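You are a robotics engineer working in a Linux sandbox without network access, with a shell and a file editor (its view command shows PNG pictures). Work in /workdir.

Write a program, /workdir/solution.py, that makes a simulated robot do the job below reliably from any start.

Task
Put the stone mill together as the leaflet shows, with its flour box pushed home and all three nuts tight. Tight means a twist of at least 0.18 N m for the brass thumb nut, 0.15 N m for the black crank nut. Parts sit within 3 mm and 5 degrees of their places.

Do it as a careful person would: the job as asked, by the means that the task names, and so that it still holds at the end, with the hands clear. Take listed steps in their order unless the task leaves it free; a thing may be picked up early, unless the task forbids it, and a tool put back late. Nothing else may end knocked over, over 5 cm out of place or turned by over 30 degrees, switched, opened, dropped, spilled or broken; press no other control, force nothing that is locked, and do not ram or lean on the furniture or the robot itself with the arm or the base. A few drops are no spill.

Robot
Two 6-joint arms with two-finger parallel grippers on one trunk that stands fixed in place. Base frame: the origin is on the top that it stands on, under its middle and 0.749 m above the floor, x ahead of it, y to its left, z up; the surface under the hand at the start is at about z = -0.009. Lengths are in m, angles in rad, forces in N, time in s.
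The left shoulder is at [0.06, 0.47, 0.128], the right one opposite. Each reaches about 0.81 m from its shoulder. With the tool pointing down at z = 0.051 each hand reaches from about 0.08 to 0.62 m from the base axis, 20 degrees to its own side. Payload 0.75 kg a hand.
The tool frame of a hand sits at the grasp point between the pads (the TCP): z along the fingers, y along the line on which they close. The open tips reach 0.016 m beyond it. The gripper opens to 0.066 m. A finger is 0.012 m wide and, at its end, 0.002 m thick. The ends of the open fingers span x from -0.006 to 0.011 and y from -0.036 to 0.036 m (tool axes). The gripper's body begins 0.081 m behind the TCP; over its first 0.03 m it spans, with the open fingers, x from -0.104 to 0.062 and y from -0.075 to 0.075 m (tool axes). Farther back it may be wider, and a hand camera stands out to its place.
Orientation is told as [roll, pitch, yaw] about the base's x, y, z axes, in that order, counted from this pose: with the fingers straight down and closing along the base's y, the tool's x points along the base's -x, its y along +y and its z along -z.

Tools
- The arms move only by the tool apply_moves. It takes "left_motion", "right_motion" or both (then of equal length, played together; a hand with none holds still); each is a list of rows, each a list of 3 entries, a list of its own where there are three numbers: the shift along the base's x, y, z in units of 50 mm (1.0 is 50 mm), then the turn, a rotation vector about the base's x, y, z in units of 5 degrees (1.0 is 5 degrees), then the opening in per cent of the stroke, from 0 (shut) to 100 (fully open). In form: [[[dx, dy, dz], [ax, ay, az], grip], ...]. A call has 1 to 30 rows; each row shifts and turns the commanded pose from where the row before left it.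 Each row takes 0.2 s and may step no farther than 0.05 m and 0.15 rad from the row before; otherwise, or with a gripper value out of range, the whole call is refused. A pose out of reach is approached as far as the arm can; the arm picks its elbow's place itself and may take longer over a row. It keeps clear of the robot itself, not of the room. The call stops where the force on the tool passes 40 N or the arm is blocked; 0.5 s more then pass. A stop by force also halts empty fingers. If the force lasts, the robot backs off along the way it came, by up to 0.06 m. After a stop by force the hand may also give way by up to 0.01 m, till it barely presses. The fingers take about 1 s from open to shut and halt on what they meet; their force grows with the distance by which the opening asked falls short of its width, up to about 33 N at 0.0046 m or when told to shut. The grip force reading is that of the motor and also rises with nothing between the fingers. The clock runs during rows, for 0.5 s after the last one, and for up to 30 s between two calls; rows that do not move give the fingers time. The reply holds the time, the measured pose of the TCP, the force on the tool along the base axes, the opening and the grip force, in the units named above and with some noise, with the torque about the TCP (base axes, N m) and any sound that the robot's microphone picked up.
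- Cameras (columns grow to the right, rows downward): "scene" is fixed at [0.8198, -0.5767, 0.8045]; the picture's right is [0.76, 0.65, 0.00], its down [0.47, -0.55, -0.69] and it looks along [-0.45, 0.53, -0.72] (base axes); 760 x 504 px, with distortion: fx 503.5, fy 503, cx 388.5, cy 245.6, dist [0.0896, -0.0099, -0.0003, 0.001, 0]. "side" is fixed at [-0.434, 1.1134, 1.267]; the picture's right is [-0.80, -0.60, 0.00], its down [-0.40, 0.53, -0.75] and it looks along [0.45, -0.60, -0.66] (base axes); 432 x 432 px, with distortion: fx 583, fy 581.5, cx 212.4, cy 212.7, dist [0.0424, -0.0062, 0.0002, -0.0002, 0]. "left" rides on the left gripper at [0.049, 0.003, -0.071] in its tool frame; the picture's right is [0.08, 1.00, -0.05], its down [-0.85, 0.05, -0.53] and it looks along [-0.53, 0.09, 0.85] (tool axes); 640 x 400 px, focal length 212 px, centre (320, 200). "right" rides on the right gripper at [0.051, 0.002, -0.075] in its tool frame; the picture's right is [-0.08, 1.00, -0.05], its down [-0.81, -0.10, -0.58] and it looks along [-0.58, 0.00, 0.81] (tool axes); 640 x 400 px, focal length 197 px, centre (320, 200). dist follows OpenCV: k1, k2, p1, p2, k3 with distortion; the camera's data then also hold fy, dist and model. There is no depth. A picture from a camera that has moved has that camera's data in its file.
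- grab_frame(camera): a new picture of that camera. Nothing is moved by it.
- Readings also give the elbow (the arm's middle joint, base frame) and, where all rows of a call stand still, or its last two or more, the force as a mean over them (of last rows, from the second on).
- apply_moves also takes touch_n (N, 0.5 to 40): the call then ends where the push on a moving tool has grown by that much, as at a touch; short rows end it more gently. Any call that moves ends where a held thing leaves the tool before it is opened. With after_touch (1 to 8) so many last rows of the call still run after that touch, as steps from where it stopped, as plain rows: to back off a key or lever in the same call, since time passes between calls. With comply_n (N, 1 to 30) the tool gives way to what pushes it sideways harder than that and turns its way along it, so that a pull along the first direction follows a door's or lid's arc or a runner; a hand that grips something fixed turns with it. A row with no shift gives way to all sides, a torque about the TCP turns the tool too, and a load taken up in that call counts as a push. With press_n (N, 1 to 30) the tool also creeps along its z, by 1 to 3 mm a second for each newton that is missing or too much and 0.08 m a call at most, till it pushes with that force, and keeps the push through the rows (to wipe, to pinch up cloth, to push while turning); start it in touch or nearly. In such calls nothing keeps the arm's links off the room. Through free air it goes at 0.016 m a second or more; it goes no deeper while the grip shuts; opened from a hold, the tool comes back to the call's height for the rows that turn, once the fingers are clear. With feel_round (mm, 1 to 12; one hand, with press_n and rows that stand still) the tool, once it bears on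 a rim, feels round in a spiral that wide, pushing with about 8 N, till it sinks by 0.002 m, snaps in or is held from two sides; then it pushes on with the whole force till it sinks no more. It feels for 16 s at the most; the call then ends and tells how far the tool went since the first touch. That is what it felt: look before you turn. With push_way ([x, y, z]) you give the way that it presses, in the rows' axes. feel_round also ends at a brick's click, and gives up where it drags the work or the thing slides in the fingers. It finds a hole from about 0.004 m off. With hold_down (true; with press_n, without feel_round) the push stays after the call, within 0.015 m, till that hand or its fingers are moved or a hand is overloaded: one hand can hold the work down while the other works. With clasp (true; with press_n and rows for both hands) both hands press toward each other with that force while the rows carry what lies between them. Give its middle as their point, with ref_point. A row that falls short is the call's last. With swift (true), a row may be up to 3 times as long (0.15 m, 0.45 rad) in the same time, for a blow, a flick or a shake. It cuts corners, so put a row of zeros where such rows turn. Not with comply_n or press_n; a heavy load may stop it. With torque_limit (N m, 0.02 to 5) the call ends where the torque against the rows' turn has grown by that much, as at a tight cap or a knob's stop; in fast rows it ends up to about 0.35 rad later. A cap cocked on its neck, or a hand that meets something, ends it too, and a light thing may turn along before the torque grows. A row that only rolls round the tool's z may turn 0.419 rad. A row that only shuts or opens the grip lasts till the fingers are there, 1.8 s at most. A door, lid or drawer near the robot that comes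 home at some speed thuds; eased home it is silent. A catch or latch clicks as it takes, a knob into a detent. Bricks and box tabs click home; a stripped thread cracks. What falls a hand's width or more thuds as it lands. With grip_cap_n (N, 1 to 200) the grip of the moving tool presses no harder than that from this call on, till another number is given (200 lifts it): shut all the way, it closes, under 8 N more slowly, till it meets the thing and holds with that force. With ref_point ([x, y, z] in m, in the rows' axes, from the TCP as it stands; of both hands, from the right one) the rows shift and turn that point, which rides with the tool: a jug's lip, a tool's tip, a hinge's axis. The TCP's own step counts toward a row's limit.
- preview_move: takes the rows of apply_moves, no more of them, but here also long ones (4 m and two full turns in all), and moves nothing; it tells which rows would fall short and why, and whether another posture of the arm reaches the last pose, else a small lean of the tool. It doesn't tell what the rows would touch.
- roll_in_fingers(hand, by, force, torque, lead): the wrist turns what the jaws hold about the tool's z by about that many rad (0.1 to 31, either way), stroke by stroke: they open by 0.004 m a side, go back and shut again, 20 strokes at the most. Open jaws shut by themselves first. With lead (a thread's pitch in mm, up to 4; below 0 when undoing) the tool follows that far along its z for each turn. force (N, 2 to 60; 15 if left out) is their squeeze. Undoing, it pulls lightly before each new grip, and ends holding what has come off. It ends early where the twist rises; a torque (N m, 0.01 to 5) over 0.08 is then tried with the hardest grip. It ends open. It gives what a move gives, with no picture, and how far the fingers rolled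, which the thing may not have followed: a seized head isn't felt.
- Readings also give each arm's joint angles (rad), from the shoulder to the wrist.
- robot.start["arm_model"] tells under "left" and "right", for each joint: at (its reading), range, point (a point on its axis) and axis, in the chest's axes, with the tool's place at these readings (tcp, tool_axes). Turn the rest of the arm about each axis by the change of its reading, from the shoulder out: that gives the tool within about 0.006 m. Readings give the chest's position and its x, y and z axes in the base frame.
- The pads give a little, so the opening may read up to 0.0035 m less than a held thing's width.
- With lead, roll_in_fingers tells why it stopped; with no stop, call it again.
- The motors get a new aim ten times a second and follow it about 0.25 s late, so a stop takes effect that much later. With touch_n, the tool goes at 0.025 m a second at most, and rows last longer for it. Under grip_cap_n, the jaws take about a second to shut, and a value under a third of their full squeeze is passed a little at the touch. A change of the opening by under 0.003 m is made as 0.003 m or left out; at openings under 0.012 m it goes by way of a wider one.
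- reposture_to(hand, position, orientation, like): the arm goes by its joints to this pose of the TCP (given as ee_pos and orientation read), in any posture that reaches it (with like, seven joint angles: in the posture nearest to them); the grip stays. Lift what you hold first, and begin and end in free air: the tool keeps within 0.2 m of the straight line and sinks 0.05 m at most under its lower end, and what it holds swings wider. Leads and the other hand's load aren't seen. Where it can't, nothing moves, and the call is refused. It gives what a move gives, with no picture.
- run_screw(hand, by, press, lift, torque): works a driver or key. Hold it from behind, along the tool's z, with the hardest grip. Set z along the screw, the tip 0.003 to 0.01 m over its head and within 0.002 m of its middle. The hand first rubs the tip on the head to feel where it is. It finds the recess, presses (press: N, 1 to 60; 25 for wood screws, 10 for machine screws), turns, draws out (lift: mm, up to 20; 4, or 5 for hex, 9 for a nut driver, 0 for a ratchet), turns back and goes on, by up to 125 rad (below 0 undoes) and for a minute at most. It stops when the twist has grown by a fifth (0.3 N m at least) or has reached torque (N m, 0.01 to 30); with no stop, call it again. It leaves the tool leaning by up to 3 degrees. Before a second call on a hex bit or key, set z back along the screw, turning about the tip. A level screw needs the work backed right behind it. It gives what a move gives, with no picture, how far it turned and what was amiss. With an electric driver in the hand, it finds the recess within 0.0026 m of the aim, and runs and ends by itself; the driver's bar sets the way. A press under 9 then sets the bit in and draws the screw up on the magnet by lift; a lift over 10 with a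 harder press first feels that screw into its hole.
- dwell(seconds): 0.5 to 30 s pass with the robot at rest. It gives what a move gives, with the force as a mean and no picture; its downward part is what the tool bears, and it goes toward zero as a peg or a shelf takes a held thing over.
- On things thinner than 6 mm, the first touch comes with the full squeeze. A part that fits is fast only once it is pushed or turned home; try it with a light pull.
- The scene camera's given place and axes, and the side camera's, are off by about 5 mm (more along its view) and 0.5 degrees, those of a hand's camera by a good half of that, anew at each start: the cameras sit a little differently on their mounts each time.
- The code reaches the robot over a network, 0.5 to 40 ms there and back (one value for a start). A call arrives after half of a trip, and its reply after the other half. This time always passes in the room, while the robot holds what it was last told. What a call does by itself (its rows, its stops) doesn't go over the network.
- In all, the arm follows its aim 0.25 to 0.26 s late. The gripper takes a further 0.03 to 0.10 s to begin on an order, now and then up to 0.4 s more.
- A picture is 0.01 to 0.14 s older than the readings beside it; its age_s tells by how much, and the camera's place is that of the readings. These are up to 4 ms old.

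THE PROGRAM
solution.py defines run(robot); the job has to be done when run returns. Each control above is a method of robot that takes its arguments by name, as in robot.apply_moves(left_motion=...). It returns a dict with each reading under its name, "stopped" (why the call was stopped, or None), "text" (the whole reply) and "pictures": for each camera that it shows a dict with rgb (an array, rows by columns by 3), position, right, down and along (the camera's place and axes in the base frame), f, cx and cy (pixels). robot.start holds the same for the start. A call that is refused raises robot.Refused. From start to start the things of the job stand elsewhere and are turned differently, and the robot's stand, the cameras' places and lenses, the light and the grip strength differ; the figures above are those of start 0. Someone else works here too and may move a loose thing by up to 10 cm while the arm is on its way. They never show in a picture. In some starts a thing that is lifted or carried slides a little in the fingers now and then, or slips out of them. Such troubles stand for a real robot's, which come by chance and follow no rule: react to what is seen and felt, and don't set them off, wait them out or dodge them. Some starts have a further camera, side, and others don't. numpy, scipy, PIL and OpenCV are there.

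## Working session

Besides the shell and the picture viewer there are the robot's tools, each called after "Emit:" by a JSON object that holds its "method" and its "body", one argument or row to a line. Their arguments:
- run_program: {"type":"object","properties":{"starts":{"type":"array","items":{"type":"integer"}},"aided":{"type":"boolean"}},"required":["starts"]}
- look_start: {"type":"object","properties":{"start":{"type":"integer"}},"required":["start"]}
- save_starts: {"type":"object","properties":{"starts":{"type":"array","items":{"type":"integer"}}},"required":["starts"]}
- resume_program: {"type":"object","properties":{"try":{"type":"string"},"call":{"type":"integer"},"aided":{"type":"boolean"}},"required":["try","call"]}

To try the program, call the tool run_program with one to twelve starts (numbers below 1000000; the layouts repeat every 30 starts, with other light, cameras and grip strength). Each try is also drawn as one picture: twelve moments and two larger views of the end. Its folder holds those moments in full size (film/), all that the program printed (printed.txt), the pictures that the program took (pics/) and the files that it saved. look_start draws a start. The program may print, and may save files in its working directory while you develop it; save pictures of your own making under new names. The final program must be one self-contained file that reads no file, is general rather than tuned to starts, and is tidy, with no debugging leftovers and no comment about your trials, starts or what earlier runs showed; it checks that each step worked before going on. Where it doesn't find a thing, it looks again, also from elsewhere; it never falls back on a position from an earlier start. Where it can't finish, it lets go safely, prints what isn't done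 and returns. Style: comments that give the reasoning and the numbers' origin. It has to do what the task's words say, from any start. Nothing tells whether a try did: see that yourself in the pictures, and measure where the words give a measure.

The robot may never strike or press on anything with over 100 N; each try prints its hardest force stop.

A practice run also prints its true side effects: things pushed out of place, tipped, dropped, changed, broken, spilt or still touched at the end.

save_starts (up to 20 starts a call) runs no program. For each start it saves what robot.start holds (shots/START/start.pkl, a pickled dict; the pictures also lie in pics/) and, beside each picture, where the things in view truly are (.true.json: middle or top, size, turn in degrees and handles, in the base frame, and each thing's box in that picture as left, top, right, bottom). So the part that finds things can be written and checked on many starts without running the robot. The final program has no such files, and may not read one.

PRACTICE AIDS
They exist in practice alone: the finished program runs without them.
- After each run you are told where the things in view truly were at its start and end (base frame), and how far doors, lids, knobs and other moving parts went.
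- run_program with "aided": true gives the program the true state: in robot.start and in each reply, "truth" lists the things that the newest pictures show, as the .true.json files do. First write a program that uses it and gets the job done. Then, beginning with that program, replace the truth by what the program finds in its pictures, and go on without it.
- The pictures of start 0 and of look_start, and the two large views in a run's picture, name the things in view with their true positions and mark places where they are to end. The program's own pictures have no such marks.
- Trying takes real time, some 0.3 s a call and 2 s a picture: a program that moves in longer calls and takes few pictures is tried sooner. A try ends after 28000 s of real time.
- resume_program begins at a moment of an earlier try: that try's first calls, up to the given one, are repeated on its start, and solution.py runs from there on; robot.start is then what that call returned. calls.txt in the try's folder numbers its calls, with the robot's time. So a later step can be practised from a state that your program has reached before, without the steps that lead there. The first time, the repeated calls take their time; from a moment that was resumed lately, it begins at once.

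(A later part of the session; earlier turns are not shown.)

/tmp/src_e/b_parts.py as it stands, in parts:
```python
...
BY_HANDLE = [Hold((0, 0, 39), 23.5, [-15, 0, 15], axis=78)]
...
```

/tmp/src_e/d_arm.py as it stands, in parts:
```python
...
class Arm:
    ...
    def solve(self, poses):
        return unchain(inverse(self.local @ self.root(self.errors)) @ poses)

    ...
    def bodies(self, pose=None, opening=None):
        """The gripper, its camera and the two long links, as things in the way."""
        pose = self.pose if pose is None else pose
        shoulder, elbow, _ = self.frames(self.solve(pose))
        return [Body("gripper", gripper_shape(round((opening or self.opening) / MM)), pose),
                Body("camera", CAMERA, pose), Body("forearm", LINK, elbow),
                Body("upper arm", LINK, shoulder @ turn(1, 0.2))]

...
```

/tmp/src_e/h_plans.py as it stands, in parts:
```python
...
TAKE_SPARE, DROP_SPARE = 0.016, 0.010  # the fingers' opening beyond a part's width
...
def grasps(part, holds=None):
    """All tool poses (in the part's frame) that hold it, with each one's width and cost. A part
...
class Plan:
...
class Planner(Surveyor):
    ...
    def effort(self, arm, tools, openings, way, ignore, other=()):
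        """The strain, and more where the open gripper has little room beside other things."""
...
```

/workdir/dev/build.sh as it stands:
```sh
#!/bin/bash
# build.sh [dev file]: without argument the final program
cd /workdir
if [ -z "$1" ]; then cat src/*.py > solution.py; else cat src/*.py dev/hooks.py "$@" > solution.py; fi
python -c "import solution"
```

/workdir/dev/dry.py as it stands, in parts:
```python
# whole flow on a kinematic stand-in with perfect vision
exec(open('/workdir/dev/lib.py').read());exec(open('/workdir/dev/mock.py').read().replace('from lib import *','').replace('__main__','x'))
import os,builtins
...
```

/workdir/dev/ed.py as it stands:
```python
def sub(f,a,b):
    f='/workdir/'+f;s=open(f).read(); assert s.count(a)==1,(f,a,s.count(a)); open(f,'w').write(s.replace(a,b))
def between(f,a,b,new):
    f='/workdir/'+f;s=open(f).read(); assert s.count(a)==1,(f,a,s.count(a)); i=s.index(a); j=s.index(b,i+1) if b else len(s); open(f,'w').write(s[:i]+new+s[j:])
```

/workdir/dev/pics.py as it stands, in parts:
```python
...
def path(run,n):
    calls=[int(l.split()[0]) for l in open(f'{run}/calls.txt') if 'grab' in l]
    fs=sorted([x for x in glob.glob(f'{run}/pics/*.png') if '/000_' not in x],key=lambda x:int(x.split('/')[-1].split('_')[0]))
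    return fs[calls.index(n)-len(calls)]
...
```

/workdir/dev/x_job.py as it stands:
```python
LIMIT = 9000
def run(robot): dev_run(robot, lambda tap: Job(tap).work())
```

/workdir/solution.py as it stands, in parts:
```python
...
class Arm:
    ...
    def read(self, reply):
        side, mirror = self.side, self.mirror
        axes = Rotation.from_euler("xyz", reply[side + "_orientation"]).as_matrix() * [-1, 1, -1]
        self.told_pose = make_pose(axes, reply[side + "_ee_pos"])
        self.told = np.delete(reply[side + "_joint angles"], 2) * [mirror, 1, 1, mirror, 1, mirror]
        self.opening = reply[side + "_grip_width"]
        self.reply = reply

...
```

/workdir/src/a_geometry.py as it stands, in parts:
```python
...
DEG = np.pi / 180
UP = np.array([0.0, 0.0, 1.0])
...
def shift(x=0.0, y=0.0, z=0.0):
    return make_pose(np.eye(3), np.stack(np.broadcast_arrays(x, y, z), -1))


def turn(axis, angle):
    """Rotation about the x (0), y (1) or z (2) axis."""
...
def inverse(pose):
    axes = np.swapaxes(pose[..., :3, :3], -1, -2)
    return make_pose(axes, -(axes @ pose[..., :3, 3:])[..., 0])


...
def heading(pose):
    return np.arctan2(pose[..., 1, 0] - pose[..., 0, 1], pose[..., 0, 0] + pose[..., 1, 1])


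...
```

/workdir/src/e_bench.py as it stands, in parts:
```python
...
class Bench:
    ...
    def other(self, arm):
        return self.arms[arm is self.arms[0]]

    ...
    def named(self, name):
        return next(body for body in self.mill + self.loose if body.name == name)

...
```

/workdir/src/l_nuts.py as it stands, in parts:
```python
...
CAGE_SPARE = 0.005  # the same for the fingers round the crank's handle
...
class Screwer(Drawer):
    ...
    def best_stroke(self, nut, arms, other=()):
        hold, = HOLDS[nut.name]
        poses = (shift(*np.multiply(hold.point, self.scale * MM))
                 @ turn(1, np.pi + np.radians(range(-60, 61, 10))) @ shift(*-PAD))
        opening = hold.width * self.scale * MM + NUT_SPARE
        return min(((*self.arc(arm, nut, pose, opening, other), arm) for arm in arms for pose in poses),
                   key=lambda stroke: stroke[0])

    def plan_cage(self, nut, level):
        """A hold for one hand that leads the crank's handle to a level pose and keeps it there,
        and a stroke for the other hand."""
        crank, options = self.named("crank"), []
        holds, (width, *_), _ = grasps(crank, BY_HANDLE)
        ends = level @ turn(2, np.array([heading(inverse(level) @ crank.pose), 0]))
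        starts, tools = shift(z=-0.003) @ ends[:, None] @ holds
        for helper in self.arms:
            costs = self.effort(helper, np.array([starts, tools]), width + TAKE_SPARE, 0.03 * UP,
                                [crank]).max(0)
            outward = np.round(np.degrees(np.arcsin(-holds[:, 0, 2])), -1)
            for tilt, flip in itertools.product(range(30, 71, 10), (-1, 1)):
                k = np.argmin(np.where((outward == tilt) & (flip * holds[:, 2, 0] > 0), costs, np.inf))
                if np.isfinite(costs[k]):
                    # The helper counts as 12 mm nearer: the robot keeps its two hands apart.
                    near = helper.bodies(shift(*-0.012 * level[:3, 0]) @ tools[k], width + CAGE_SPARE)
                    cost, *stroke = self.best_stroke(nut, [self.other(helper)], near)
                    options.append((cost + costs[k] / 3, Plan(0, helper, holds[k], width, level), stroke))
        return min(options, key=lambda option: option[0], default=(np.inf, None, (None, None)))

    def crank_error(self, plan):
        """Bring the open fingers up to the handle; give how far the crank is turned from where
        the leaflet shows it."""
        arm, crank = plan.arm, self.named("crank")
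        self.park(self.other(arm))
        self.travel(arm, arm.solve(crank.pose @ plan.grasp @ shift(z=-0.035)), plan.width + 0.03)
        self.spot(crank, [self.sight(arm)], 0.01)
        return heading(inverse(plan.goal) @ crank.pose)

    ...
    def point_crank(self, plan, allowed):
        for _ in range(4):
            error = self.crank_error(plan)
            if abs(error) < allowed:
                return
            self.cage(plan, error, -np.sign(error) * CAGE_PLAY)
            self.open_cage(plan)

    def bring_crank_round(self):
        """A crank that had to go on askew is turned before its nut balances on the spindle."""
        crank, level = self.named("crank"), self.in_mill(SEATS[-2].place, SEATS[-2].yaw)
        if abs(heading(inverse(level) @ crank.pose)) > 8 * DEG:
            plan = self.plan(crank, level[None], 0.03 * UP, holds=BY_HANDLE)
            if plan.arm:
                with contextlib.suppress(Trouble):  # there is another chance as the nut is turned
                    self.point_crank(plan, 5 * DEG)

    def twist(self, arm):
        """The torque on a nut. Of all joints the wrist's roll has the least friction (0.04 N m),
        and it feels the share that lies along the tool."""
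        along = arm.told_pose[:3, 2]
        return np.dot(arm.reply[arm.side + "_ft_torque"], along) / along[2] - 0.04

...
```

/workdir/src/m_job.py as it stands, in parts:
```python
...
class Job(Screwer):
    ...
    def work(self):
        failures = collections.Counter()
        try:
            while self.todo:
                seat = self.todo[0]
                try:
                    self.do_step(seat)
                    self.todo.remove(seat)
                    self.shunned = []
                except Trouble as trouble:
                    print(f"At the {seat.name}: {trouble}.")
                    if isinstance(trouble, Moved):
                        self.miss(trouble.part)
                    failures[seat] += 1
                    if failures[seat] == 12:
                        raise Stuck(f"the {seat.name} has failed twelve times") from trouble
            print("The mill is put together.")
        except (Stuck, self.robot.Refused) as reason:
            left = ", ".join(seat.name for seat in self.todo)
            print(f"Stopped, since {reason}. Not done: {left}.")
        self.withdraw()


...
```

```bash
cd /workdir && cat > /tmp/e4.py <<'EOF'
import sys; sys.path.insert(0,'/workdir/dev')
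from ed import *
between('src/l_nuts.py','''    def plan_cage(self, nut, level):''','''    def crank_error''','''    def cages(self, level):
        """Plans to lead the crank by its handle to a level pose, the cheapest first."""
        crank, plans = self.named("crank"), []
        holds, (width, *_), _ = grasps(crank, BY_HANDLE)
        way = level @ turn(2, np.linspace(heading(inverse(level) @ crank.pose), 0, 6))
        tools = shift(z=-0.003) @ way[:, None] @ holds
        for arm in self.arms:
            costs = self.effort(arm, tools, width + TAKE_SPARE, 0.03 * UP, [crank]).max(0)
            smooth = np.abs(np.diff(arm.solve(tools), axis=0)).max((0, 2)) < 0.6
            plans += [Plan(costs[k], arm, holds[k], width, level)
                      for k in np.flatnonzero(np.isfinite(costs) & smooth)]
        return sorted(plans, key=lambda plan: plan.cost)

    def plan_cage(self, nut, level):
        """Such a plan for one hand, which leans outward to leave the nut free, and a stroke for
        the other hand. Of the plans that lean alike only the cheapest is weighed."""
        options = {}
        for cage in self.cages(level):
            outward = round(np.degrees(np.arcsin(-cage.grasp[0, 2])), -1)
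            kind = cage.arm, outward, cage.grasp[2, 0] > 0
            if outward >= 30 and kind not in options:
                # The helper counts as 12 mm nearer: the robot keeps its two hands apart.
                tool = shift(z=-0.003) @ level @ shift(-0.012) @ cage.grasp
                near = cage.arm.bodies(tool, cage.width + CAGE_SPARE)
                cost, *stroke = self.best_stroke(nut, [self.other(cage.arm)], near)
                options[kind] = cost + cage.cost / 3, cage, stroke
        return min(options.values(), key=lambda option: option[0],
                   default=(np.inf, None, (None, None)))

''')
between('src/l_nuts.py','''        if abs(heading(inverse(level) @ crank.pose)) > 8 * DEG:''','''    def twist(self''','''        if abs(heading(inverse(level) @ crank.pose)) > 8 * DEG:
            for plan in self.cages(level)[:1]:
                with contextlib.suppress(Trouble):  # there is another chance as the nut is turned
                    self.point_crank(plan, 5 * DEG)

''')
sub('src/m_job.py','''                    if failures[seat] == 12:
''','''                    if failures[seat] > 2:  # the same way again would only fail again
                        self.shunned += [(arm, arm.joints) for arm in self.arms]
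                    if failures[seat] == 12:
''')
EOF
python /tmp/e4.py && ASKEW=-40 timeout 570 dev/par.sh dev/dry.py 0 6 7 11 12 14
```

```text
0 84s sim 1802 [thuNL3.5/0 [boxL4.6/-40 !7s [busR5.0/-10 bedR4.7/40 runL6.0/40 !2s <r a113 t30> [thuNR3.7/0 <l a293 t0> <r a113 t30> [craR4.2/0 cager-40>-90 cager0>-90 <l a135 t20>
6 82s sim 1781 [pilL4.3/0 !7s [busR5.2/20 runL5.9/40 [briR4.6/0 !2s <l a105 t20> <l a285 t0> <l a120 t20> cagel-40>-90 [craNR4.0/10 cager0>-90 <l a128 t20>
7 90s sim 1697 [casL3.5/-10 !6s busL4.5/0 !3s !4s !2s briL6.6/-20 <r a300 t0> <l a293 t0> <r a300 t0> !2s [craR6.5/20 cager-40>-90 cager0>-90 <l a135 t20>
11 66s sim 1766 [runL4.2/0 [boxR3.8/-10 [busL4.5/-20 !5s runL5.6/40 !4s <l a113 t20> [thuNR3.8/10 <l a285 t0> <l a128 t20> cager-40>-90 cager0>-90 <l a135 t20>
12 87s sim 1703 [casR6.5/-20 !3s [busL4.2/30 !4s [runL7.1/40 !10s runL5.3/40 [casR4.9/0 [briR4.3/0 <l a285 t0> <l a285 t0> <l a285 t0> cagel-40>-90 cager0>-90 <l a263 t10>
14 84s sim 1791 [hopL2.7/-6 !6s [busL5.2/30 [bedR5.3/0 !3s !3s runL6.4/40 casL4.7/30 pilL4.5/40 briR7.1/40 !3s <r a120 t30> <l a300 t0> <r a128 t30> cager-40>-90 cager0>-90 <l a98 t30>
```

```bash
cd /workdir && dev/build.sh dev/x_job.py && python -c "import ast;ast.parse(open('solution.py').read())" && python -m pyflakes solution.py 2>/dev/null | grep -v "redefinition\|imported" | head; df -h /workdir | tail -1; du -sh runs
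```

```text
/dev/vda        252G  6.9G   75G   9% /
5.3G	runs
```

Emit:
{"method": "run_program", "body": {
  "starts": [270,274,276,277,281,282,284,285,288,289,290,291],
  "aided": true
}}

```text
start 270: the program ran to its end; ended at 2769 s after 1404 calls; force stops 1, the hardest at 42 N; side effects: none; picture: runs/032_start270/film.png
truly, at the start (base frame, m): flour box middle [0.604, 0.006, 0.011], turned -133.0 degrees; brass bush middle [0.44, -0.2, 0.003], turned 37.0 degrees; grey bed stone middle [0.32, -0.365, -0.001], turned 54.0 degrees; steel spindle middle [0.475, -0.097, 0.072], turned -111.0 degrees; beige runner stone middle [0.11, -0.035, 0.001], turned 163.0 degrees; stone casing middle [0.222, 0.402, 0.014], turned 19.0 degrees; wooden hopper middle [0.337, -0.079, 0.013], turned -36.0 degrees; black pillar middle [0.466, 0.071, 0.014], turned 143.0 degrees; black pillar middle [0.232, 0.197, 0.014], turned 14.0 degrees; green bridge middle [0.319, -0.226, -0.004], turned 154.0 degrees; orange crank middle [0.531, -0.348, 0.018], turned 5.0 degrees; brass thumb nut middle [0.128, -0.279, -0.001], turned -39.0 degrees; brass thumb nut middle [0.268, 0.054, -0.001], turned -40.0 degrees; black crank nut middle [0.311, 0.251, 0.0], turned 162.0 degrees; spindle block middle [0.475, -0.097, 0.004], turned -75.0 degrees
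truly, at the end (base frame, m): flour box middle [0.352, 0.064, 0.02], turned -87.0 degrees; brass bush middle [0.372, 0.066, 0.059], turned 133.0 degrees; grey bed stone middle [0.372, 0.066, 0.067], turned 93.0 degrees; steel spindle middle [0.372, 0.065, 0.126], turned -95.0 degrees; beige runner stone middle [0.372, 0.066, 0.085], turned 1.0 degrees; stone casing middle [0.372, 0.065, 0.082], turned 93.0 degrees; wooden hopper middle [0.373, 0.064, 0.119], turned -13.0 degrees; black pillar middle [0.369, 0.124, 0.127], turned 175.0 degrees; black pillar middle [0.375, 0.007, 0.127], turned 31.0 degrees; green bridge middle [0.372, 0.066, 0.155], turned -88.0 degrees; orange crank middle [0.373, 0.024, 0.209], turned -87.0 degrees; brass thumb nut middle [0.369, 0.123, 0.168], turned 85.0 degrees; brass thumb nut middle [0.375, 0.008, 0.168], turned 123.0 degrees; black crank nut middle [0.371, 0.065, 0.205], turned -114.0 degrees
At the box: the box isn't where it was.
At the bed: the bed lies otherwise than planned.
At the spindle: the spindle lies otherwise than planned.
At the spindle: the spindle lies otherwise than planned.
At the runner: the runner lies otherwise than planned.
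At the crank: the crank slipped out of the fingers.
The mill is put together.

start 274: the program ran to its end; ended at 2528 s after 1257 calls; force stops 0; side effects: none; picture: runs/032_start274/film.png
truly, at the start (base frame, m): flour box middle [0.261, 0.496, 0.02], turned -37.0 degrees; brass bush middle [0.182, -0.009, 0.012], turned -111.0 degrees; grey bed stone middle [0.394, -0.17, 0.008], turned 84.0 degrees; steel spindle middle [0.456, -0.048, 0.081], turned -7.0 degrees; beige runner stone middle [0.091, 0.222, 0.009], turned -149.0 degrees; stone casing middle [0.355, 0.299, 0.022], turned -171.0 degrees; wooden hopper middle [0.306, -0.057, 0.022], turned 11.0 degrees; black pillar middle [0.249, 0.258, 0.022], turned 60.0 degrees; black pillar middle [0.391, 0.45, 0.022], turned 124.0 degrees; green bridge middle [0.462, 0.065, 0.004], turned 134.0 degrees; orange crank middle [0.087, -0.295, 0.026], turned 74.0 degrees; brass thumb nut middle [0.046, -0.088, 0.007], turned 87.0 degrees; brass thumb nut middle [0.414, -0.234, 0.007], turned 17.0 degrees; black crank nut middle [0.132, 0.293, 0.009], turned 81.0 degrees; spindle block middle [0.456, -0.048, 0.013], turned -42.0 degrees
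truly, at the end (base frame, m): flour box middle [0.306, 0.119, 0.029], turned -88.0 degrees; brass bush middle [0.326, 0.12, 0.068], turned -102.0 degrees; grey bed stone middle [0.327, 0.12, 0.077], turned -88.0 degrees; steel spindle middle [0.327, 0.119, 0.137], turned -5.0 degrees; beige runner stone middle [0.327, 0.12, 0.095], turned 0.0 degrees; stone casing middle [0.327, 0.119, 0.092], turned 92.0 degrees; wooden hopper middle [0.328, 0.119, 0.13], turned 15.0 degrees; black pillar middle [0.33, 0.061, 0.138], turned 62.0 degrees; black pillar middle [0.324, 0.178, 0.138], turned 78.0 degrees; green bridge middle [0.327, 0.12, 0.166], turned -88.0 degrees; orange crank middle [0.33, 0.077, 0.221], turned -87.0 degrees; brass thumb nut middle [0.329, 0.061, 0.179], turned 133.0 degrees; brass thumb nut middle [0.324, 0.178, 0.179], turned 112.0 degrees; black crank nut middle [0.327, 0.118, 0.217], turned -103.0 degrees; leaflet middle [0.606, 0.435, 0.136], turned -88.0 degrees
At the spindle: the spindle lies otherwise than planned.
At the runner: the runner lies otherwise than planned.
At the bridge: the left arm doesn't reach there.
The mill is put together.

start 276: the program ran to its end; ended at 2409 s after 1287 calls; force stops 2, the hardest at 40 N; side effects: none; picture: runs/032_start276/film.png
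truly, at the start (base frame, m): flour box middle [0.363, 0.444, 0.012], turned 163.0 degrees; brass bush middle [0.576, -0.165, 0.004], turned -132.0 degrees; grey bed stone middle [0.346, 0.3, 0.0], turned -64.0 degrees; steel spindle middle [0.488, -0.046, 0.073], turned 91.0 degrees; beige runner stone middle [0.17, -0.03, 0.001], turned -64.0 degrees; stone casing middle [0.131, 0.202, 0.014], turned 166.0 degrees; wooden hopper middle [0.316, -0.101, 0.014], turned 57.0 degrees; black pillar middle [0.267, 0.313, 0.014], turned -20.0 degrees; black pillar middle [0.488, 0.113, 0.014], turned -155.0 degrees; green bridge middle [0.254, -0.238, -0.004], turned -35.0 degrees; orange crank middle [0.394, -0.226, 0.018], turned -55.0 degrees; brass thumb nut middle [0.307, 0.011, -0.001], turned -84.0 degrees; brass thumb nut middle [0.405, 0.313, -0.001], turned 1.0 degrees; black crank nut middle [0.45, -0.385, 0.001], turned 139.0 degrees; spindle block middle [0.488, -0.046, 0.005], turned -85.0 degrees
truly, at the end (base frame, m): flour box middle [0.373, 0.09, 0.022], turned -88.0 degrees; brass bush middle [0.394, 0.091, 0.06], turned -4.0 degrees; grey bed stone middle [0.394, 0.091, 0.069], turned -88.0 degrees; steel spindle middle [0.394, 0.091, 0.129], turned 84.0 degrees; beige runner stone middle [0.394, 0.091, 0.087], turned 0.0 degrees; stone casing middle [0.394, 0.091, 0.083], turned 92.0 degrees; wooden hopper middle [0.395, 0.091, 0.122], turned 73.0 degrees; black pillar middle [0.396, 0.032, 0.129], turned -126.0 degrees; black pillar middle [0.393, 0.149, 0.13], turned -129.0 degrees; green bridge middle [0.395, 0.091, 0.158], turned -88.0 degrees; orange crank middle [0.396, 0.049, 0.213], turned -88.0 degrees; brass thumb nut middle [0.392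, 0.15, 0.171], turned -17.0 degrees; brass thumb nut middle [0.396, 0.032, 0.171], turned 167.0 degrees; black crank nut middle [0.394, 0.09, 0.208], turned -142.0 degrees; leaflet middle [0.595, 0.431, 0.122], turned -92.0 degrees
At the bed: the bed lies otherwise than planned.
At the runner: the runner lies otherwise than planned.
The mill is put together.

start 277: the program ran to its end; ended at 2512 s after 1291 calls; force stops 0; side effects: none; picture: runs/032_start277/film.png
truly, at the start (base frame, m): flour box middle [0.091, 0.305, 0.01], turned -128.0 degrees; brass bush middle [0.436, 0.041, 0.003], turned 97.0 degrees; grey bed stone middle [0.282, -0.135, -0.001], turned -58.0 degrees; steel spindle middle [0.392, -0.107, 0.065], turned 69.0 degrees; beige runner stone middle [0.277, 0.307, 0.0], turned 6.0 degrees; stone casing middle [0.136, 0.024, 0.012], turned -106.0 degrees; wooden hopper middle [0.159, -0.272, 0.012], turned 96.0 degrees; black pillar middle [0.365, 0.315, 0.012], turned -121.0 degrees; black pillar middle [0.276, 0.447, 0.012], turned -33.0 degrees; green bridge middle [0.54, 0.025, -0.004], turned -25.0 degrees; orange crank middle [0.537, -0.103, 0.016], turned -57.0 degrees; brass thumb nut middle [0.616, -0.168, -0.002], turned -132.0 degrees; brass thumb nut middle [0.397, -0.387, -0.002], turned 117.0 degrees; black crank nut middle [0.455, -0.256, 0.0], turned -140.0 degrees; spindle block middle [0.392, -0.107, 0.004], turned -74.0 degrees; leaflet middle [0.596, 0.305, 0.13], turned -88.0 degrees
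truly, at the end (base frame, m): flour box middle [0.315, 0.024, 0.019], turned -87.0 degrees; brass bush middle [0.334, 0.025, 0.053], turned 145.0 degrees; grey bed stone middle [0.334, 0.025, 0.061], turned -87.0 degrees; steel spindle middle [0.334, 0.025, 0.115], turned 86.0 degrees; beige runner stone middle [0.334, 0.025, 0.077], turned -4.0 degrees; stone casing middle [0.335, 0.025, 0.074], turned 93.0 degrees; wooden hopper middle [0.335, 0.024, 0.108], turned 164.0 degrees; black pillar middle [0.331, 0.077, 0.115], turned 153.0 degrees; black pillar middle [0.337, -0.028, 0.115], turned -43.0 degrees; green bridge middle [0.335, 0.025, 0.141], turned -87.0 degrees; orange crank middle [0.337, -0.013, 0.19], turned -86.0 degrees; brass thumb nut middle [0.331, 0.078, 0.152], turned 168.0 degrees; brass thumb nut middle [0.337, -0.027, 0.152], turned -28.0 degrees; black crank nut middle [0.335, 0.024, 0.186], turned 94.0 degrees; leaflet middle [0.596, 0.305, 0.13], turned -88.0 degrees
At the bed: the bed lies otherwise than planned.
At the spindle: the spindle lies otherwise than planned.
The mill is put together.

start 281: the program ran to its end; ended at 2657 s after 1397 calls; force stops 1, the hardest at 40 N; side effects: none; picture: runs/032_start281/film.png
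truly, at the start (base frame, m): flour box middle [0.511, -0.08, 0.016], turned 160.0 degrees; brass bush middle [0.548, 0.078, 0.008], turned 34.0 degrees; grey bed stone middle [0.158, 0.165, 0.004], turned -177.0 degrees; steel spindle middle [0.629, 0.037, 0.077], turned 42.0 degrees; beige runner stone middle [0.249, 0.043, 0.005], turned -56.0 degrees; stone casing middle [0.434, 0.23, 0.018], turned -17.0 degrees; wooden hopper middle [0.191, 0.283, 0.018], turned 97.0 degrees; black pillar middle [0.504, 0.311, 0.018], turned 32.0 degrees; black pillar middle [0.5, 0.123, 0.018], turned 74.0 degrees; green bridge middle [0.137, 0.021, 0.0], turned 132.0 degrees; orange crank middle [0.458, -0.224, 0.022], turned -63.0 degrees; brass thumb nut middle [0.177, -0.264, 0.003], turned 23.0 degrees; brass thumb nut middle [0.36, -0.204, 0.003], turned -85.0 degrees; black crank nut middle [0.454, 0.411, 0.005], turned -46.0 degrees
truly, at the end (base frame, m): flour box middle [0.37, 0.075, 0.025], turned -87.0 degrees; brass bush middle [0.391, 0.077, 0.064], turned -3.0 degrees; grey bed stone middle [0.391, 0.077, 0.072], turned 94.0 degrees; steel spindle middle [0.391, 0.077, 0.132], turned -2.0 degrees; beige runner stone middle [0.391, 0.077, 0.09], turned -178.0 degrees; stone casing middle [0.391, 0.077, 0.087], turned -87.0 degrees; wooden hopper middle [0.391, 0.078, 0.125], turned 63.0 degrees; black pillar middle [0.395, 0.019, 0.132], turned -4.0 degrees; black pillar middle [0.388, 0.135, 0.132], turned 92.0 degrees; green bridge middle [0.391, 0.077, 0.16], turned 93.0 degrees; orange crank middle [0.396, 0.035, 0.215], turned -85.0 degrees; brass thumb nut middle [0.394, 0.019, 0.173], turned 118.0 degrees; brass thumb nut middle [0.387, 0.135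, 0.173], turned -118.0 degrees; black crank nut middle [0.392, 0.076, 0.211], turned -58.0 degrees
At the box: the runner lies otherwise than planned.
At the bush: the bush slipped out of the fingers.
At the bed: the bed lies otherwise than planned.
At the spindle: the spindle lies otherwise than planned.
The mill is put together.

start 282: the program ran to its end; ended at 2557 s after 1332 calls; force stops 12, the hardest at 40 N; side effects: none; picture: runs/032_start282/film.png
truly, at the start (base frame, m): flour box middle [0.524, -0.108, 0.015], turned -102.0 degrees; brass bush middle [0.167, -0.163, 0.007], turned -98.0 degrees; grey bed stone middle [0.24, 0.453, 0.003], turned -102.0 degrees; steel spindle middle [0.528, 0.077, 0.074], turned -11.0 degrees; beige runner stone middle [0.609, 0.022, 0.005], turned -147.0 degrees; stone casing middle [0.132, 0.157, 0.017], turned 162.0 degrees; wooden hopper middle [0.339, 0.483, 0.017], turned -179.0 degrees; black pillar middle [0.424, 0.598, 0.017], turned 73.0 degrees; black pillar middle [0.021, 0.321, 0.017], turned 34.0 degrees; green bridge middle [0.391, -0.311, 0.0], turned 154.0 degrees; orange crank middle [0.313, -0.166, 0.021], turned -87.0 degrees; brass thumb nut middle [0.231, -0.068, 0.003], turned 15.0 degrees; brass thumb nut middle [0.261, 0.62, 0.003], turned -70.0 degrees; black crank nut middle [0.322, -0.032, 0.004], turned 82.0 degrees; leaflet middle [0.597, 0.43, 0.138], turned -88.0 degrees; spindle block middle [0.528, 0.077, 0.008], turned -110.0 degrees
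truly, at the end (base frame, m): flour box middle [0.311, 0.141, 0.024], turned -87.0 degrees; brass bush middle [0.331, 0.143, 0.061], turned -138.0 degrees; grey bed stone middle [0.331, 0.143, 0.07], turned -87.0 degrees; steel spindle middle [0.331, 0.142, 0.127], turned -4.0 degrees; beige runner stone middle [0.331, 0.142, 0.087], turned 2.0 degrees; stone casing middle [0.331, 0.142, 0.084], turned -87.0 degrees; wooden hopper middle [0.332, 0.141, 0.12], turned 140.0 degrees; black pillar middle [0.328, 0.199, 0.128], turned -73.0 degrees; black pillar middle [0.334, 0.086, 0.128], turned -129.0 degrees; green bridge middle [0.331, 0.142, 0.155], turned 93.0 degrees; orange crank middle [0.333, 0.102, 0.208], turned -86.0 degrees; brass thumb nut middle [0.328, 0.199, 0.168], turned -165.0 degrees; brass thumb nut middle [0.334, 0.087, 0.168], turned -84.0 degrees; black crank nut middle [0.33, 0.141, 0.203], turned -98.0 degrees; leaflet middle [0.597, 0.43, 0.138], turned -88.0 degrees
At the box: the box doesn't go in.
At the bed: the bed lies otherwise than planned.
At the spindle: the spindle lies otherwise than planned.
At the runner: the runner lies otherwise than planned.
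The mill is put together.

start 284: the program ran to its end; ended at 2628 s after 1363 calls; force stops 3, the hardest at 50 N; side effects: none; picture: runs/032_start284/film.png
truly, at the start (base frame, m): flour box middle [0.483, 0.418, 0.012], turned 135.0 degrees; brass bush middle [0.275, -0.145, 0.003], turned -129.0 degrees; grey bed stone middle [0.451, -0.249, -0.001], turned 125.0 degrees; steel spindle middle [0.366, -0.19, 0.073], turned -66.0 degrees; beige runner stone middle [0.143, 0.129, 0.001], turned -103.0 degrees; stone casing middle [0.26, 0.429, 0.014], turned -5.0 degrees; wooden hopper middle [0.202, -0.008, 0.013], turned -34.0 degrees; black pillar middle [0.306, 0.204, 0.014], turned -160.0 degrees; black pillar middle [0.37, 0.301, 0.014], turned -159.0 degrees; green bridge middle [0.104, -0.328, -0.004], turned 160.0 degrees; orange crank middle [0.553, -0.186, 0.018], turned -89.0 degrees; brass thumb nut middle [0.543, -0.406, -0.001], turned -168.0 degrees; brass thumb nut middle [0.43, 0.203, -0.001], turned 48.0 degrees; black crank nut middle [0.381, -0.264, 0.001], turned -162.0 degrees; spindle block middle [0.366, -0.19, 0.004], turned -90.0 degrees
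truly, at the end (base frame, m): flour box middle [0.38, 0.021, 0.021], turned -90.0 degrees; brass bush middle [0.401, 0.021, 0.06], turned 13.0 degrees; grey bed stone middle [0.401, 0.021, 0.068], turned 90.0 degrees; steel spindle middle [0.401, 0.021, 0.128], turned -96.0 degrees; beige runner stone middle [0.401, 0.021, 0.087], turned -179.0 degrees; stone casing middle [0.402, 0.021, 0.083], turned 90.0 degrees; wooden hopper middle [0.402, 0.021, 0.121], turned -74.0 degrees; black pillar middle [0.401, 0.079, 0.129], turned 109.0 degrees; black pillar middle [0.402, -0.038, 0.129], turned -172.0 degrees; green bridge middle [0.402, 0.021, 0.157], turned -90.0 degrees; orange crank middle [0.402, -0.02, 0.213], turned -88.0 degrees; brass thumb nut middle [0.401, -0.038, 0.17], turned 28.0 degrees; brass thumb nut middle [0.401, 0.08, 0.171], turned -88.0 degrees; black crank nut middle [0.401, 0.021, 0.208], turned 91.0 degrees; spindle block middle [0.365, -0.192, 0.004], turned -90.0 degrees
At the bed: the bed isn't where it was.
At the bed: the bed lies otherwise than planned.
At the spindle: the spindle lies otherwise than planned.
At the runner: the runner lies otherwise than planned.
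At the bridge: the bridge had to be dragged into reach.
The mill is put together.

start 285: the program ran to its end; ended at 2327 s after 1253 calls; force stops 0; side effects: none; picture: runs/032_start285/film.png
truly, at the start (base frame, m): flour box middle [0.169, 0.276, 0.014], turned 21.0 degrees; brass bush middle [0.295, -0.196, 0.006], turned 180.0 degrees; grey bed stone middle [0.188, 0.093, 0.002], turned -43.0 degrees; steel spindle middle [0.586, -0.112, 0.072], turned 48.0 degrees; beige runner stone middle [0.224, -0.247, 0.003], turned 148.0 degrees; stone casing middle [0.191, -0.075, 0.016], turned 144.0 degrees; wooden hopper middle [0.313, 0.38, 0.015], turned -83.0 degrees; black pillar middle [0.447, 0.131, 0.016], turned 130.0 degrees; black pillar middle [0.498, -0.03, 0.016], turned 140.0 degrees; green bridge middle [0.418, -0.246, -0.002], turned 69.0 degrees; orange crank middle [0.362, -0.51, 0.02], turned 3.0 degrees; brass thumb nut middle [0.489, -0.118, 0.001], turned 10.0 degrees; brass thumb nut middle [0.306, -0.309, 0.001], turned -142.0 degrees; black crank nut middle [0.525, -0.389, 0.003], turned -43.0 degrees; spindle block middle [0.586, -0.112, 0.007], turned -82.0 degrees; leaflet middle [0.595, 0.239, 0.116], turned -90.0 degrees
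truly, at the end (base frame, m): flour box middle [0.33, -0.074, 0.023], turned -84.0 degrees; brass bush middle [0.35, -0.072, 0.06], turned 37.0 degrees; grey bed stone middle [0.35, -0.073, 0.068], turned -84.0 degrees; steel spindle middle [0.35, -0.073, 0.126], turned -1.0 degrees; beige runner stone middle [0.35, -0.072, 0.086], turned -175.0 degrees; stone casing middle [0.35, -0.072, 0.082], turned -84.0 degrees; wooden hopper middle [0.35, -0.072, 0.119], turned -167.0 degrees; black pillar middle [0.344, -0.016, 0.127], turned 50.0 degrees; black pillar middle [0.356, -0.128, 0.127], turned -174.0 degrees; green bridge middle [0.35, -0.073, 0.154], turned 96.0 degrees; orange crank middle [0.354, -0.113, 0.207], turned -84.0 degrees; brass thumb nut middle [0.344, -0.016, 0.166], turned 142.0 degrees; brass thumb nut middle [0.356, -0.128, 0.166], turned -31.0 degrees; black crank nut middle [0.35, -0.074, 0.202], turned 51.0 degrees
At the bed: the bed lies otherwise than planned.
At the spindle: the spindle lies otherwise than planned.
At the runner: the runner lies otherwise than planned.
The mill is put together.

start 288: the program ran to its end; ended at 2933 s after 1557 calls; force stops 6, the hardest at 40 N; side effects: none; picture: runs/032_start288/film.png
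truly, at the start (base frame, m): flour box middle [0.454, 0.399, 0.014], turned 49.0 degrees; brass bush middle [0.444, -0.229, 0.006], turned -113.0 degrees; grey bed stone middle [0.118, -0.189, 0.002], turned 125.0 degrees; steel spindle middle [0.551, -0.016, 0.071], turned 179.0 degrees; beige runner stone middle [0.485, 0.22, 0.004], turned 165.0 degrees; stone casing middle [0.291, 0.412, 0.016], turned 146.0 degrees; wooden hopper middle [0.433, -0.015, 0.016], turned -61.0 degrees; black pillar middle [0.317, 0.565, 0.016], turned 45.0 degrees; black pillar middle [0.036, 0.347, 0.016], turned 179.0 degrees; green bridge middle [0.306, 0.174, -0.001], turned -84.0 degrees; orange crank middle [0.546, -0.138, 0.02], turned 148.0 degrees; brass thumb nut middle [0.204, 0.167, 0.002], turned -76.0 degrees; brass thumb nut middle [0.543, 0.148, 0.002], turned -36.0 degrees; black crank nut middle [0.335, -0.155, 0.004], turned -20.0 degrees; leaflet middle [0.653, 0.441, 0.134], turned -86.0 degrees
truly, at the end (base frame, m): flour box middle [0.379, 0.134, 0.023], turned -87.0 degrees; grey bed stone middle [0.398, 0.136, 0.067], turned 93.0 degrees; steel spindle middle [0.399, 0.135, 0.123], turned -94.0 degrees; beige runner stone middle [0.398, 0.136, 0.084], turned -179.0 degrees; stone casing middle [0.399, 0.136, 0.081], turned 93.0 degrees; wooden hopper middle [0.4, 0.135, 0.116], turned -123.0 degrees; black pillar middle [0.402, 0.081, 0.124], turned -10.0 degrees; black pillar middle [0.396, 0.19, 0.124], turned -132.0 degrees; green bridge middle [0.399, 0.135, 0.15], turned -87.0 degrees; orange crank middle [0.402, 0.095, 0.201], turned -86.0 degrees; brass thumb nut middle [0.402, 0.081, 0.162], turned -1.0 degrees; brass thumb nut middle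 [0.395, 0.19, 0.162], turned 57.0 degrees; black crank nut middle [0.399, 0.134, 0.197], turned 9.0 degrees
At the bed: the bed isn't where it was.
At the bed: the bed lies otherwise than planned.
At the spindle: the spindle lies otherwise than planned.
At the spindle: the spindle isn't where it was.
At the runner: the runner lies otherwise than planned.
At the hopper: the hopper slipped out of the fingers.
At the pillar: the left arm was stopped on its way.
At the pillar: the left arm was stopped on its way.
At the pillar: the left arm was stopped on its way.
At the pillar: the left arm was stopped on its way.
At the pillar: the left arm was stopped on its way.
At the pillar: the left arm was stopped on its way.
At the pillar: the left arm was stopped on its way.
The mill is put together.

start 289: the program ran to its end; ended at 2442 s after 1285 calls; force stops 0; side effects: none; picture: runs/032_start289/film.png
truly, at the start (base frame, m): flour box middle [0.454, 0.356, 0.02], turned -17.0 degrees; brass bush middle [0.304, -0.143, 0.012], turned -45.0 degrees; grey bed stone middle [0.545, -0.029, 0.008], turned -23.0 degrees; steel spindle middle [0.386, -0.188, 0.077], turned -89.0 degrees; beige runner stone middle [0.28, 0.258, 0.009], turned -99.0 degrees; stone casing middle [0.227, 0.119, 0.022], turned 72.0 degrees; wooden hopper middle [0.085, -0.263, 0.021], turned -133.0 degrees; black pillar middle [0.578, 0.023, 0.022], turned -78.0 degrees; black pillar middle [0.424, 0.153, 0.022], turned -80.0 degrees; green bridge middle [0.309, -0.258, 0.005], turned 103.0 degrees; orange crank middle [0.431, -0.345, 0.026], turned -37.0 degrees; brass thumb nut middle [0.539, 0.197, 0.007], turned 85.0 degrees; brass thumb nut middle [0.171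, -0.326, 0.007], turned -173.0 degrees; black crank nut middle [0.413, -0.473, 0.009], turned 88.0 degrees; spindle block middle [0.386, -0.188, 0.013], turned -118.0 degrees; leaflet middle [0.694, 0.335, 0.137], turned -97.0 degrees
truly, at the end (base frame, m): flour box middle [0.368, 0.029, 0.028], turned -94.0 degrees; brass bush middle [0.387, 0.028, 0.065], turned -127.0 degrees; grey bed stone middle [0.387, 0.028, 0.073], turned -94.0 degrees; steel spindle middle [0.387, 0.027, 0.129], turned -11.0 degrees; beige runner stone middle [0.387, 0.028, 0.09], turned 174.0 degrees; stone casing middle [0.388, 0.028, 0.086], turned -94.0 degrees; wooden hopper middle [0.389, 0.029, 0.122], turned -93.0 degrees; black pillar middle [0.392, 0.082, 0.13], turned -111.0 degrees; black pillar middle [0.383, -0.027, 0.13], turned -83.0 degrees; green bridge middle [0.387, 0.027, 0.156], turned 86.0 degrees; orange crank middle [0.385, -0.012, 0.208], turned -93.0 degrees; brass thumb nut middle [0.392, 0.083, 0.168], turned -143.0 degrees; brass thumb nut middle [0.384, -0.027, 0.168], turned 148.0 degrees; black crank nut middle [0.387, 0.026, 0.204], turned -19.0 degrees
At the bed: the bed lies otherwise than planned.
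At the spindle: the spindle lies otherwise than planned.
At the runner: the runner lies otherwise than planned.
The mill is put together.

start 290: the program ran to its end; ended at 2631 s after 1425 calls; force stops 5, the hardest at 40 N; side effects: none; picture: runs/032_start290/film.png
truly, at the start (base frame, m): flour box middle [0.073, -0.258, 0.01], turned -71.0 degrees; brass bush middle [0.662, 0.143, 0.003], turned -19.0 degrees; grey bed stone middle [0.09, 0.213, -0.001], turned 39.0 degrees; steel spindle middle [0.198, 0.34, 0.065], turned -14.0 degrees; beige runner stone middle [0.306, -0.028, 0.0], turned -177.0 degrees; stone casing middle [0.492, 0.237, 0.012], turned -141.0 degrees; wooden hopper middle [0.063, 0.086, 0.012], turned -129.0 degrees; black pillar middle [0.171, -0.05, 0.012], turned -139.0 degrees; black pillar middle [-0.07, -0.148, 0.012], turned -39.0 degrees; green bridge middle [0.403, 0.323, -0.004], turned 53.0 degrees; orange crank middle [0.5, 0.542, 0.016], turned 111.0 degrees; brass thumb nut middle [0.342, 0.237, -0.001], turned 140.0 degrees; brass thumb nut middle [0.556, 0.12, -0.001], turned -112.0 degrees; black crank nut middle [0.393, 0.492, 0.0], turned -170.0 degrees; spindle block middle [0.198, 0.34, 0.004], turned 40.0 degrees
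truly, at the end (base frame, m): flour box middle [0.236, 0.148, 0.019], turned 45.0 degrees; brass bush middle [0.223, 0.16, 0.054], turned 20.0 degrees; grey bed stone middle [0.223, 0.161, 0.061], turned 45.0 degrees; steel spindle middle [0.224, 0.161, 0.116], turned -51.0 degrees; beige runner stone middle [0.223, 0.161, 0.078], turned 126.0 degrees; stone casing middle [0.223, 0.16, 0.075], turned 45.0 degrees; wooden hopper middle [0.222, 0.161, 0.109], turned -78.0 degrees; black pillar middle [0.26, 0.198, 0.116], turned 160.0 degrees; black pillar middle [0.186, 0.124, 0.116], turned -56.0 degrees; green bridge middle [0.223, 0.161, 0.142], turned -135.0 degrees; orange crank middle [0.249, 0.189, 0.192], turned 47.0 degrees; brass thumb nut middle [0.26, 0.198, 0.154], turned 120.0 degrees; brass thumb nut middle [0.186, 0.123, 0.154], turned -74.0 degrees; black crank nut middle [0.224, 0.162, 0.188], turned -130.0 degrees; spindle block middle [0.197, 0.341, 0.004], turned 40.0 degrees
At the bed: the bed lies otherwise than planned.
At the spindle: the spindle lies otherwise than planned.
The mill is put together.

start 291: the program ran to its end; ended at 2269 s after 1176 calls; force stops 1, the hardest at 40 N; side effects: none; picture: runs/032_start291/film.png
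truly, at the start (base frame, m): flour box middle [0.346, 0.226, 0.015], turned -108.0 degrees; brass bush middle [0.437, 0.141, 0.007], turned 108.0 degrees; grey bed stone middle [0.282, -0.024, 0.003], turned -7.0 degrees; steel spindle middle [0.509, -0.186, 0.074], turned 68.0 degrees; beige runner stone middle [0.2, 0.072, 0.004], turned -81.0 degrees; stone casing middle [0.45, -0.391, 0.017], turned -57.0 degrees; wooden hopper middle [0.263, 0.4, 0.016], turned -167.0 degrees; black pillar middle [0.527, 0.118, 0.017], turned 171.0 degrees; black pillar middle [0.525, 0.29, 0.017], turned 111.0 degrees; green bridge middle [0.349, -0.212, 0.0], turned -101.0 degrees; orange crank middle [0.152, -0.09, 0.021], turned -129.0 degrees; brass thumb nut middle [0.597, 0.02, 0.002], turned 16.0 degrees; brass thumb nut middle [0.306, -0.122, 0.002], turned 59.0 degrees; black crank nut middle [0.122, -0.294, 0.004], turned 126.0 degrees; spindle block middle [0.509, -0.187, 0.008], turned -82.0 degrees; leaflet middle [0.687, 0.293, 0.126], turned -97.0 degrees
truly, at the end (base frame, m): flour box middle [0.357, 0.016, 0.024], turned -95.0 degrees; brass bush middle [0.377, 0.015, 0.062], turned 122.0 degrees; grey bed stone middle [0.378, 0.015, 0.07], turned 84.0 degrees; steel spindle middle [0.378, 0.015, 0.128], turned 82.0 degrees; beige runner stone middle [0.377, 0.015, 0.088], turned 174.0 degrees; stone casing middle [0.378, 0.015, 0.084], turned 85.0 degrees; wooden hopper middle [0.379, 0.015, 0.121], turned 85.0 degrees; black pillar middle [0.383, 0.071, 0.129], turned 151.0 degrees; black pillar middle [0.373, -0.042, 0.129], turned 74.0 degrees; green bridge middle [0.378, 0.015, 0.156], turned -95.0 degrees; orange crank middle [0.377, -0.026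, 0.21], turned -93.0 degrees; brass thumb nut middle [0.382, 0.072, 0.169], turned -163.0 degrees; brass thumb nut middle [0.372, -0.042, 0.169], turned -118.0 degrees; black crank nut middle [0.379, 0.014, 0.205], turned 13.0 degrees
At the box: the bed lies otherwise than planned.
At the box: the runner lies otherwise than planned.
At the spindle: the spindle lies otherwise than planned.
The mill is put together.
```

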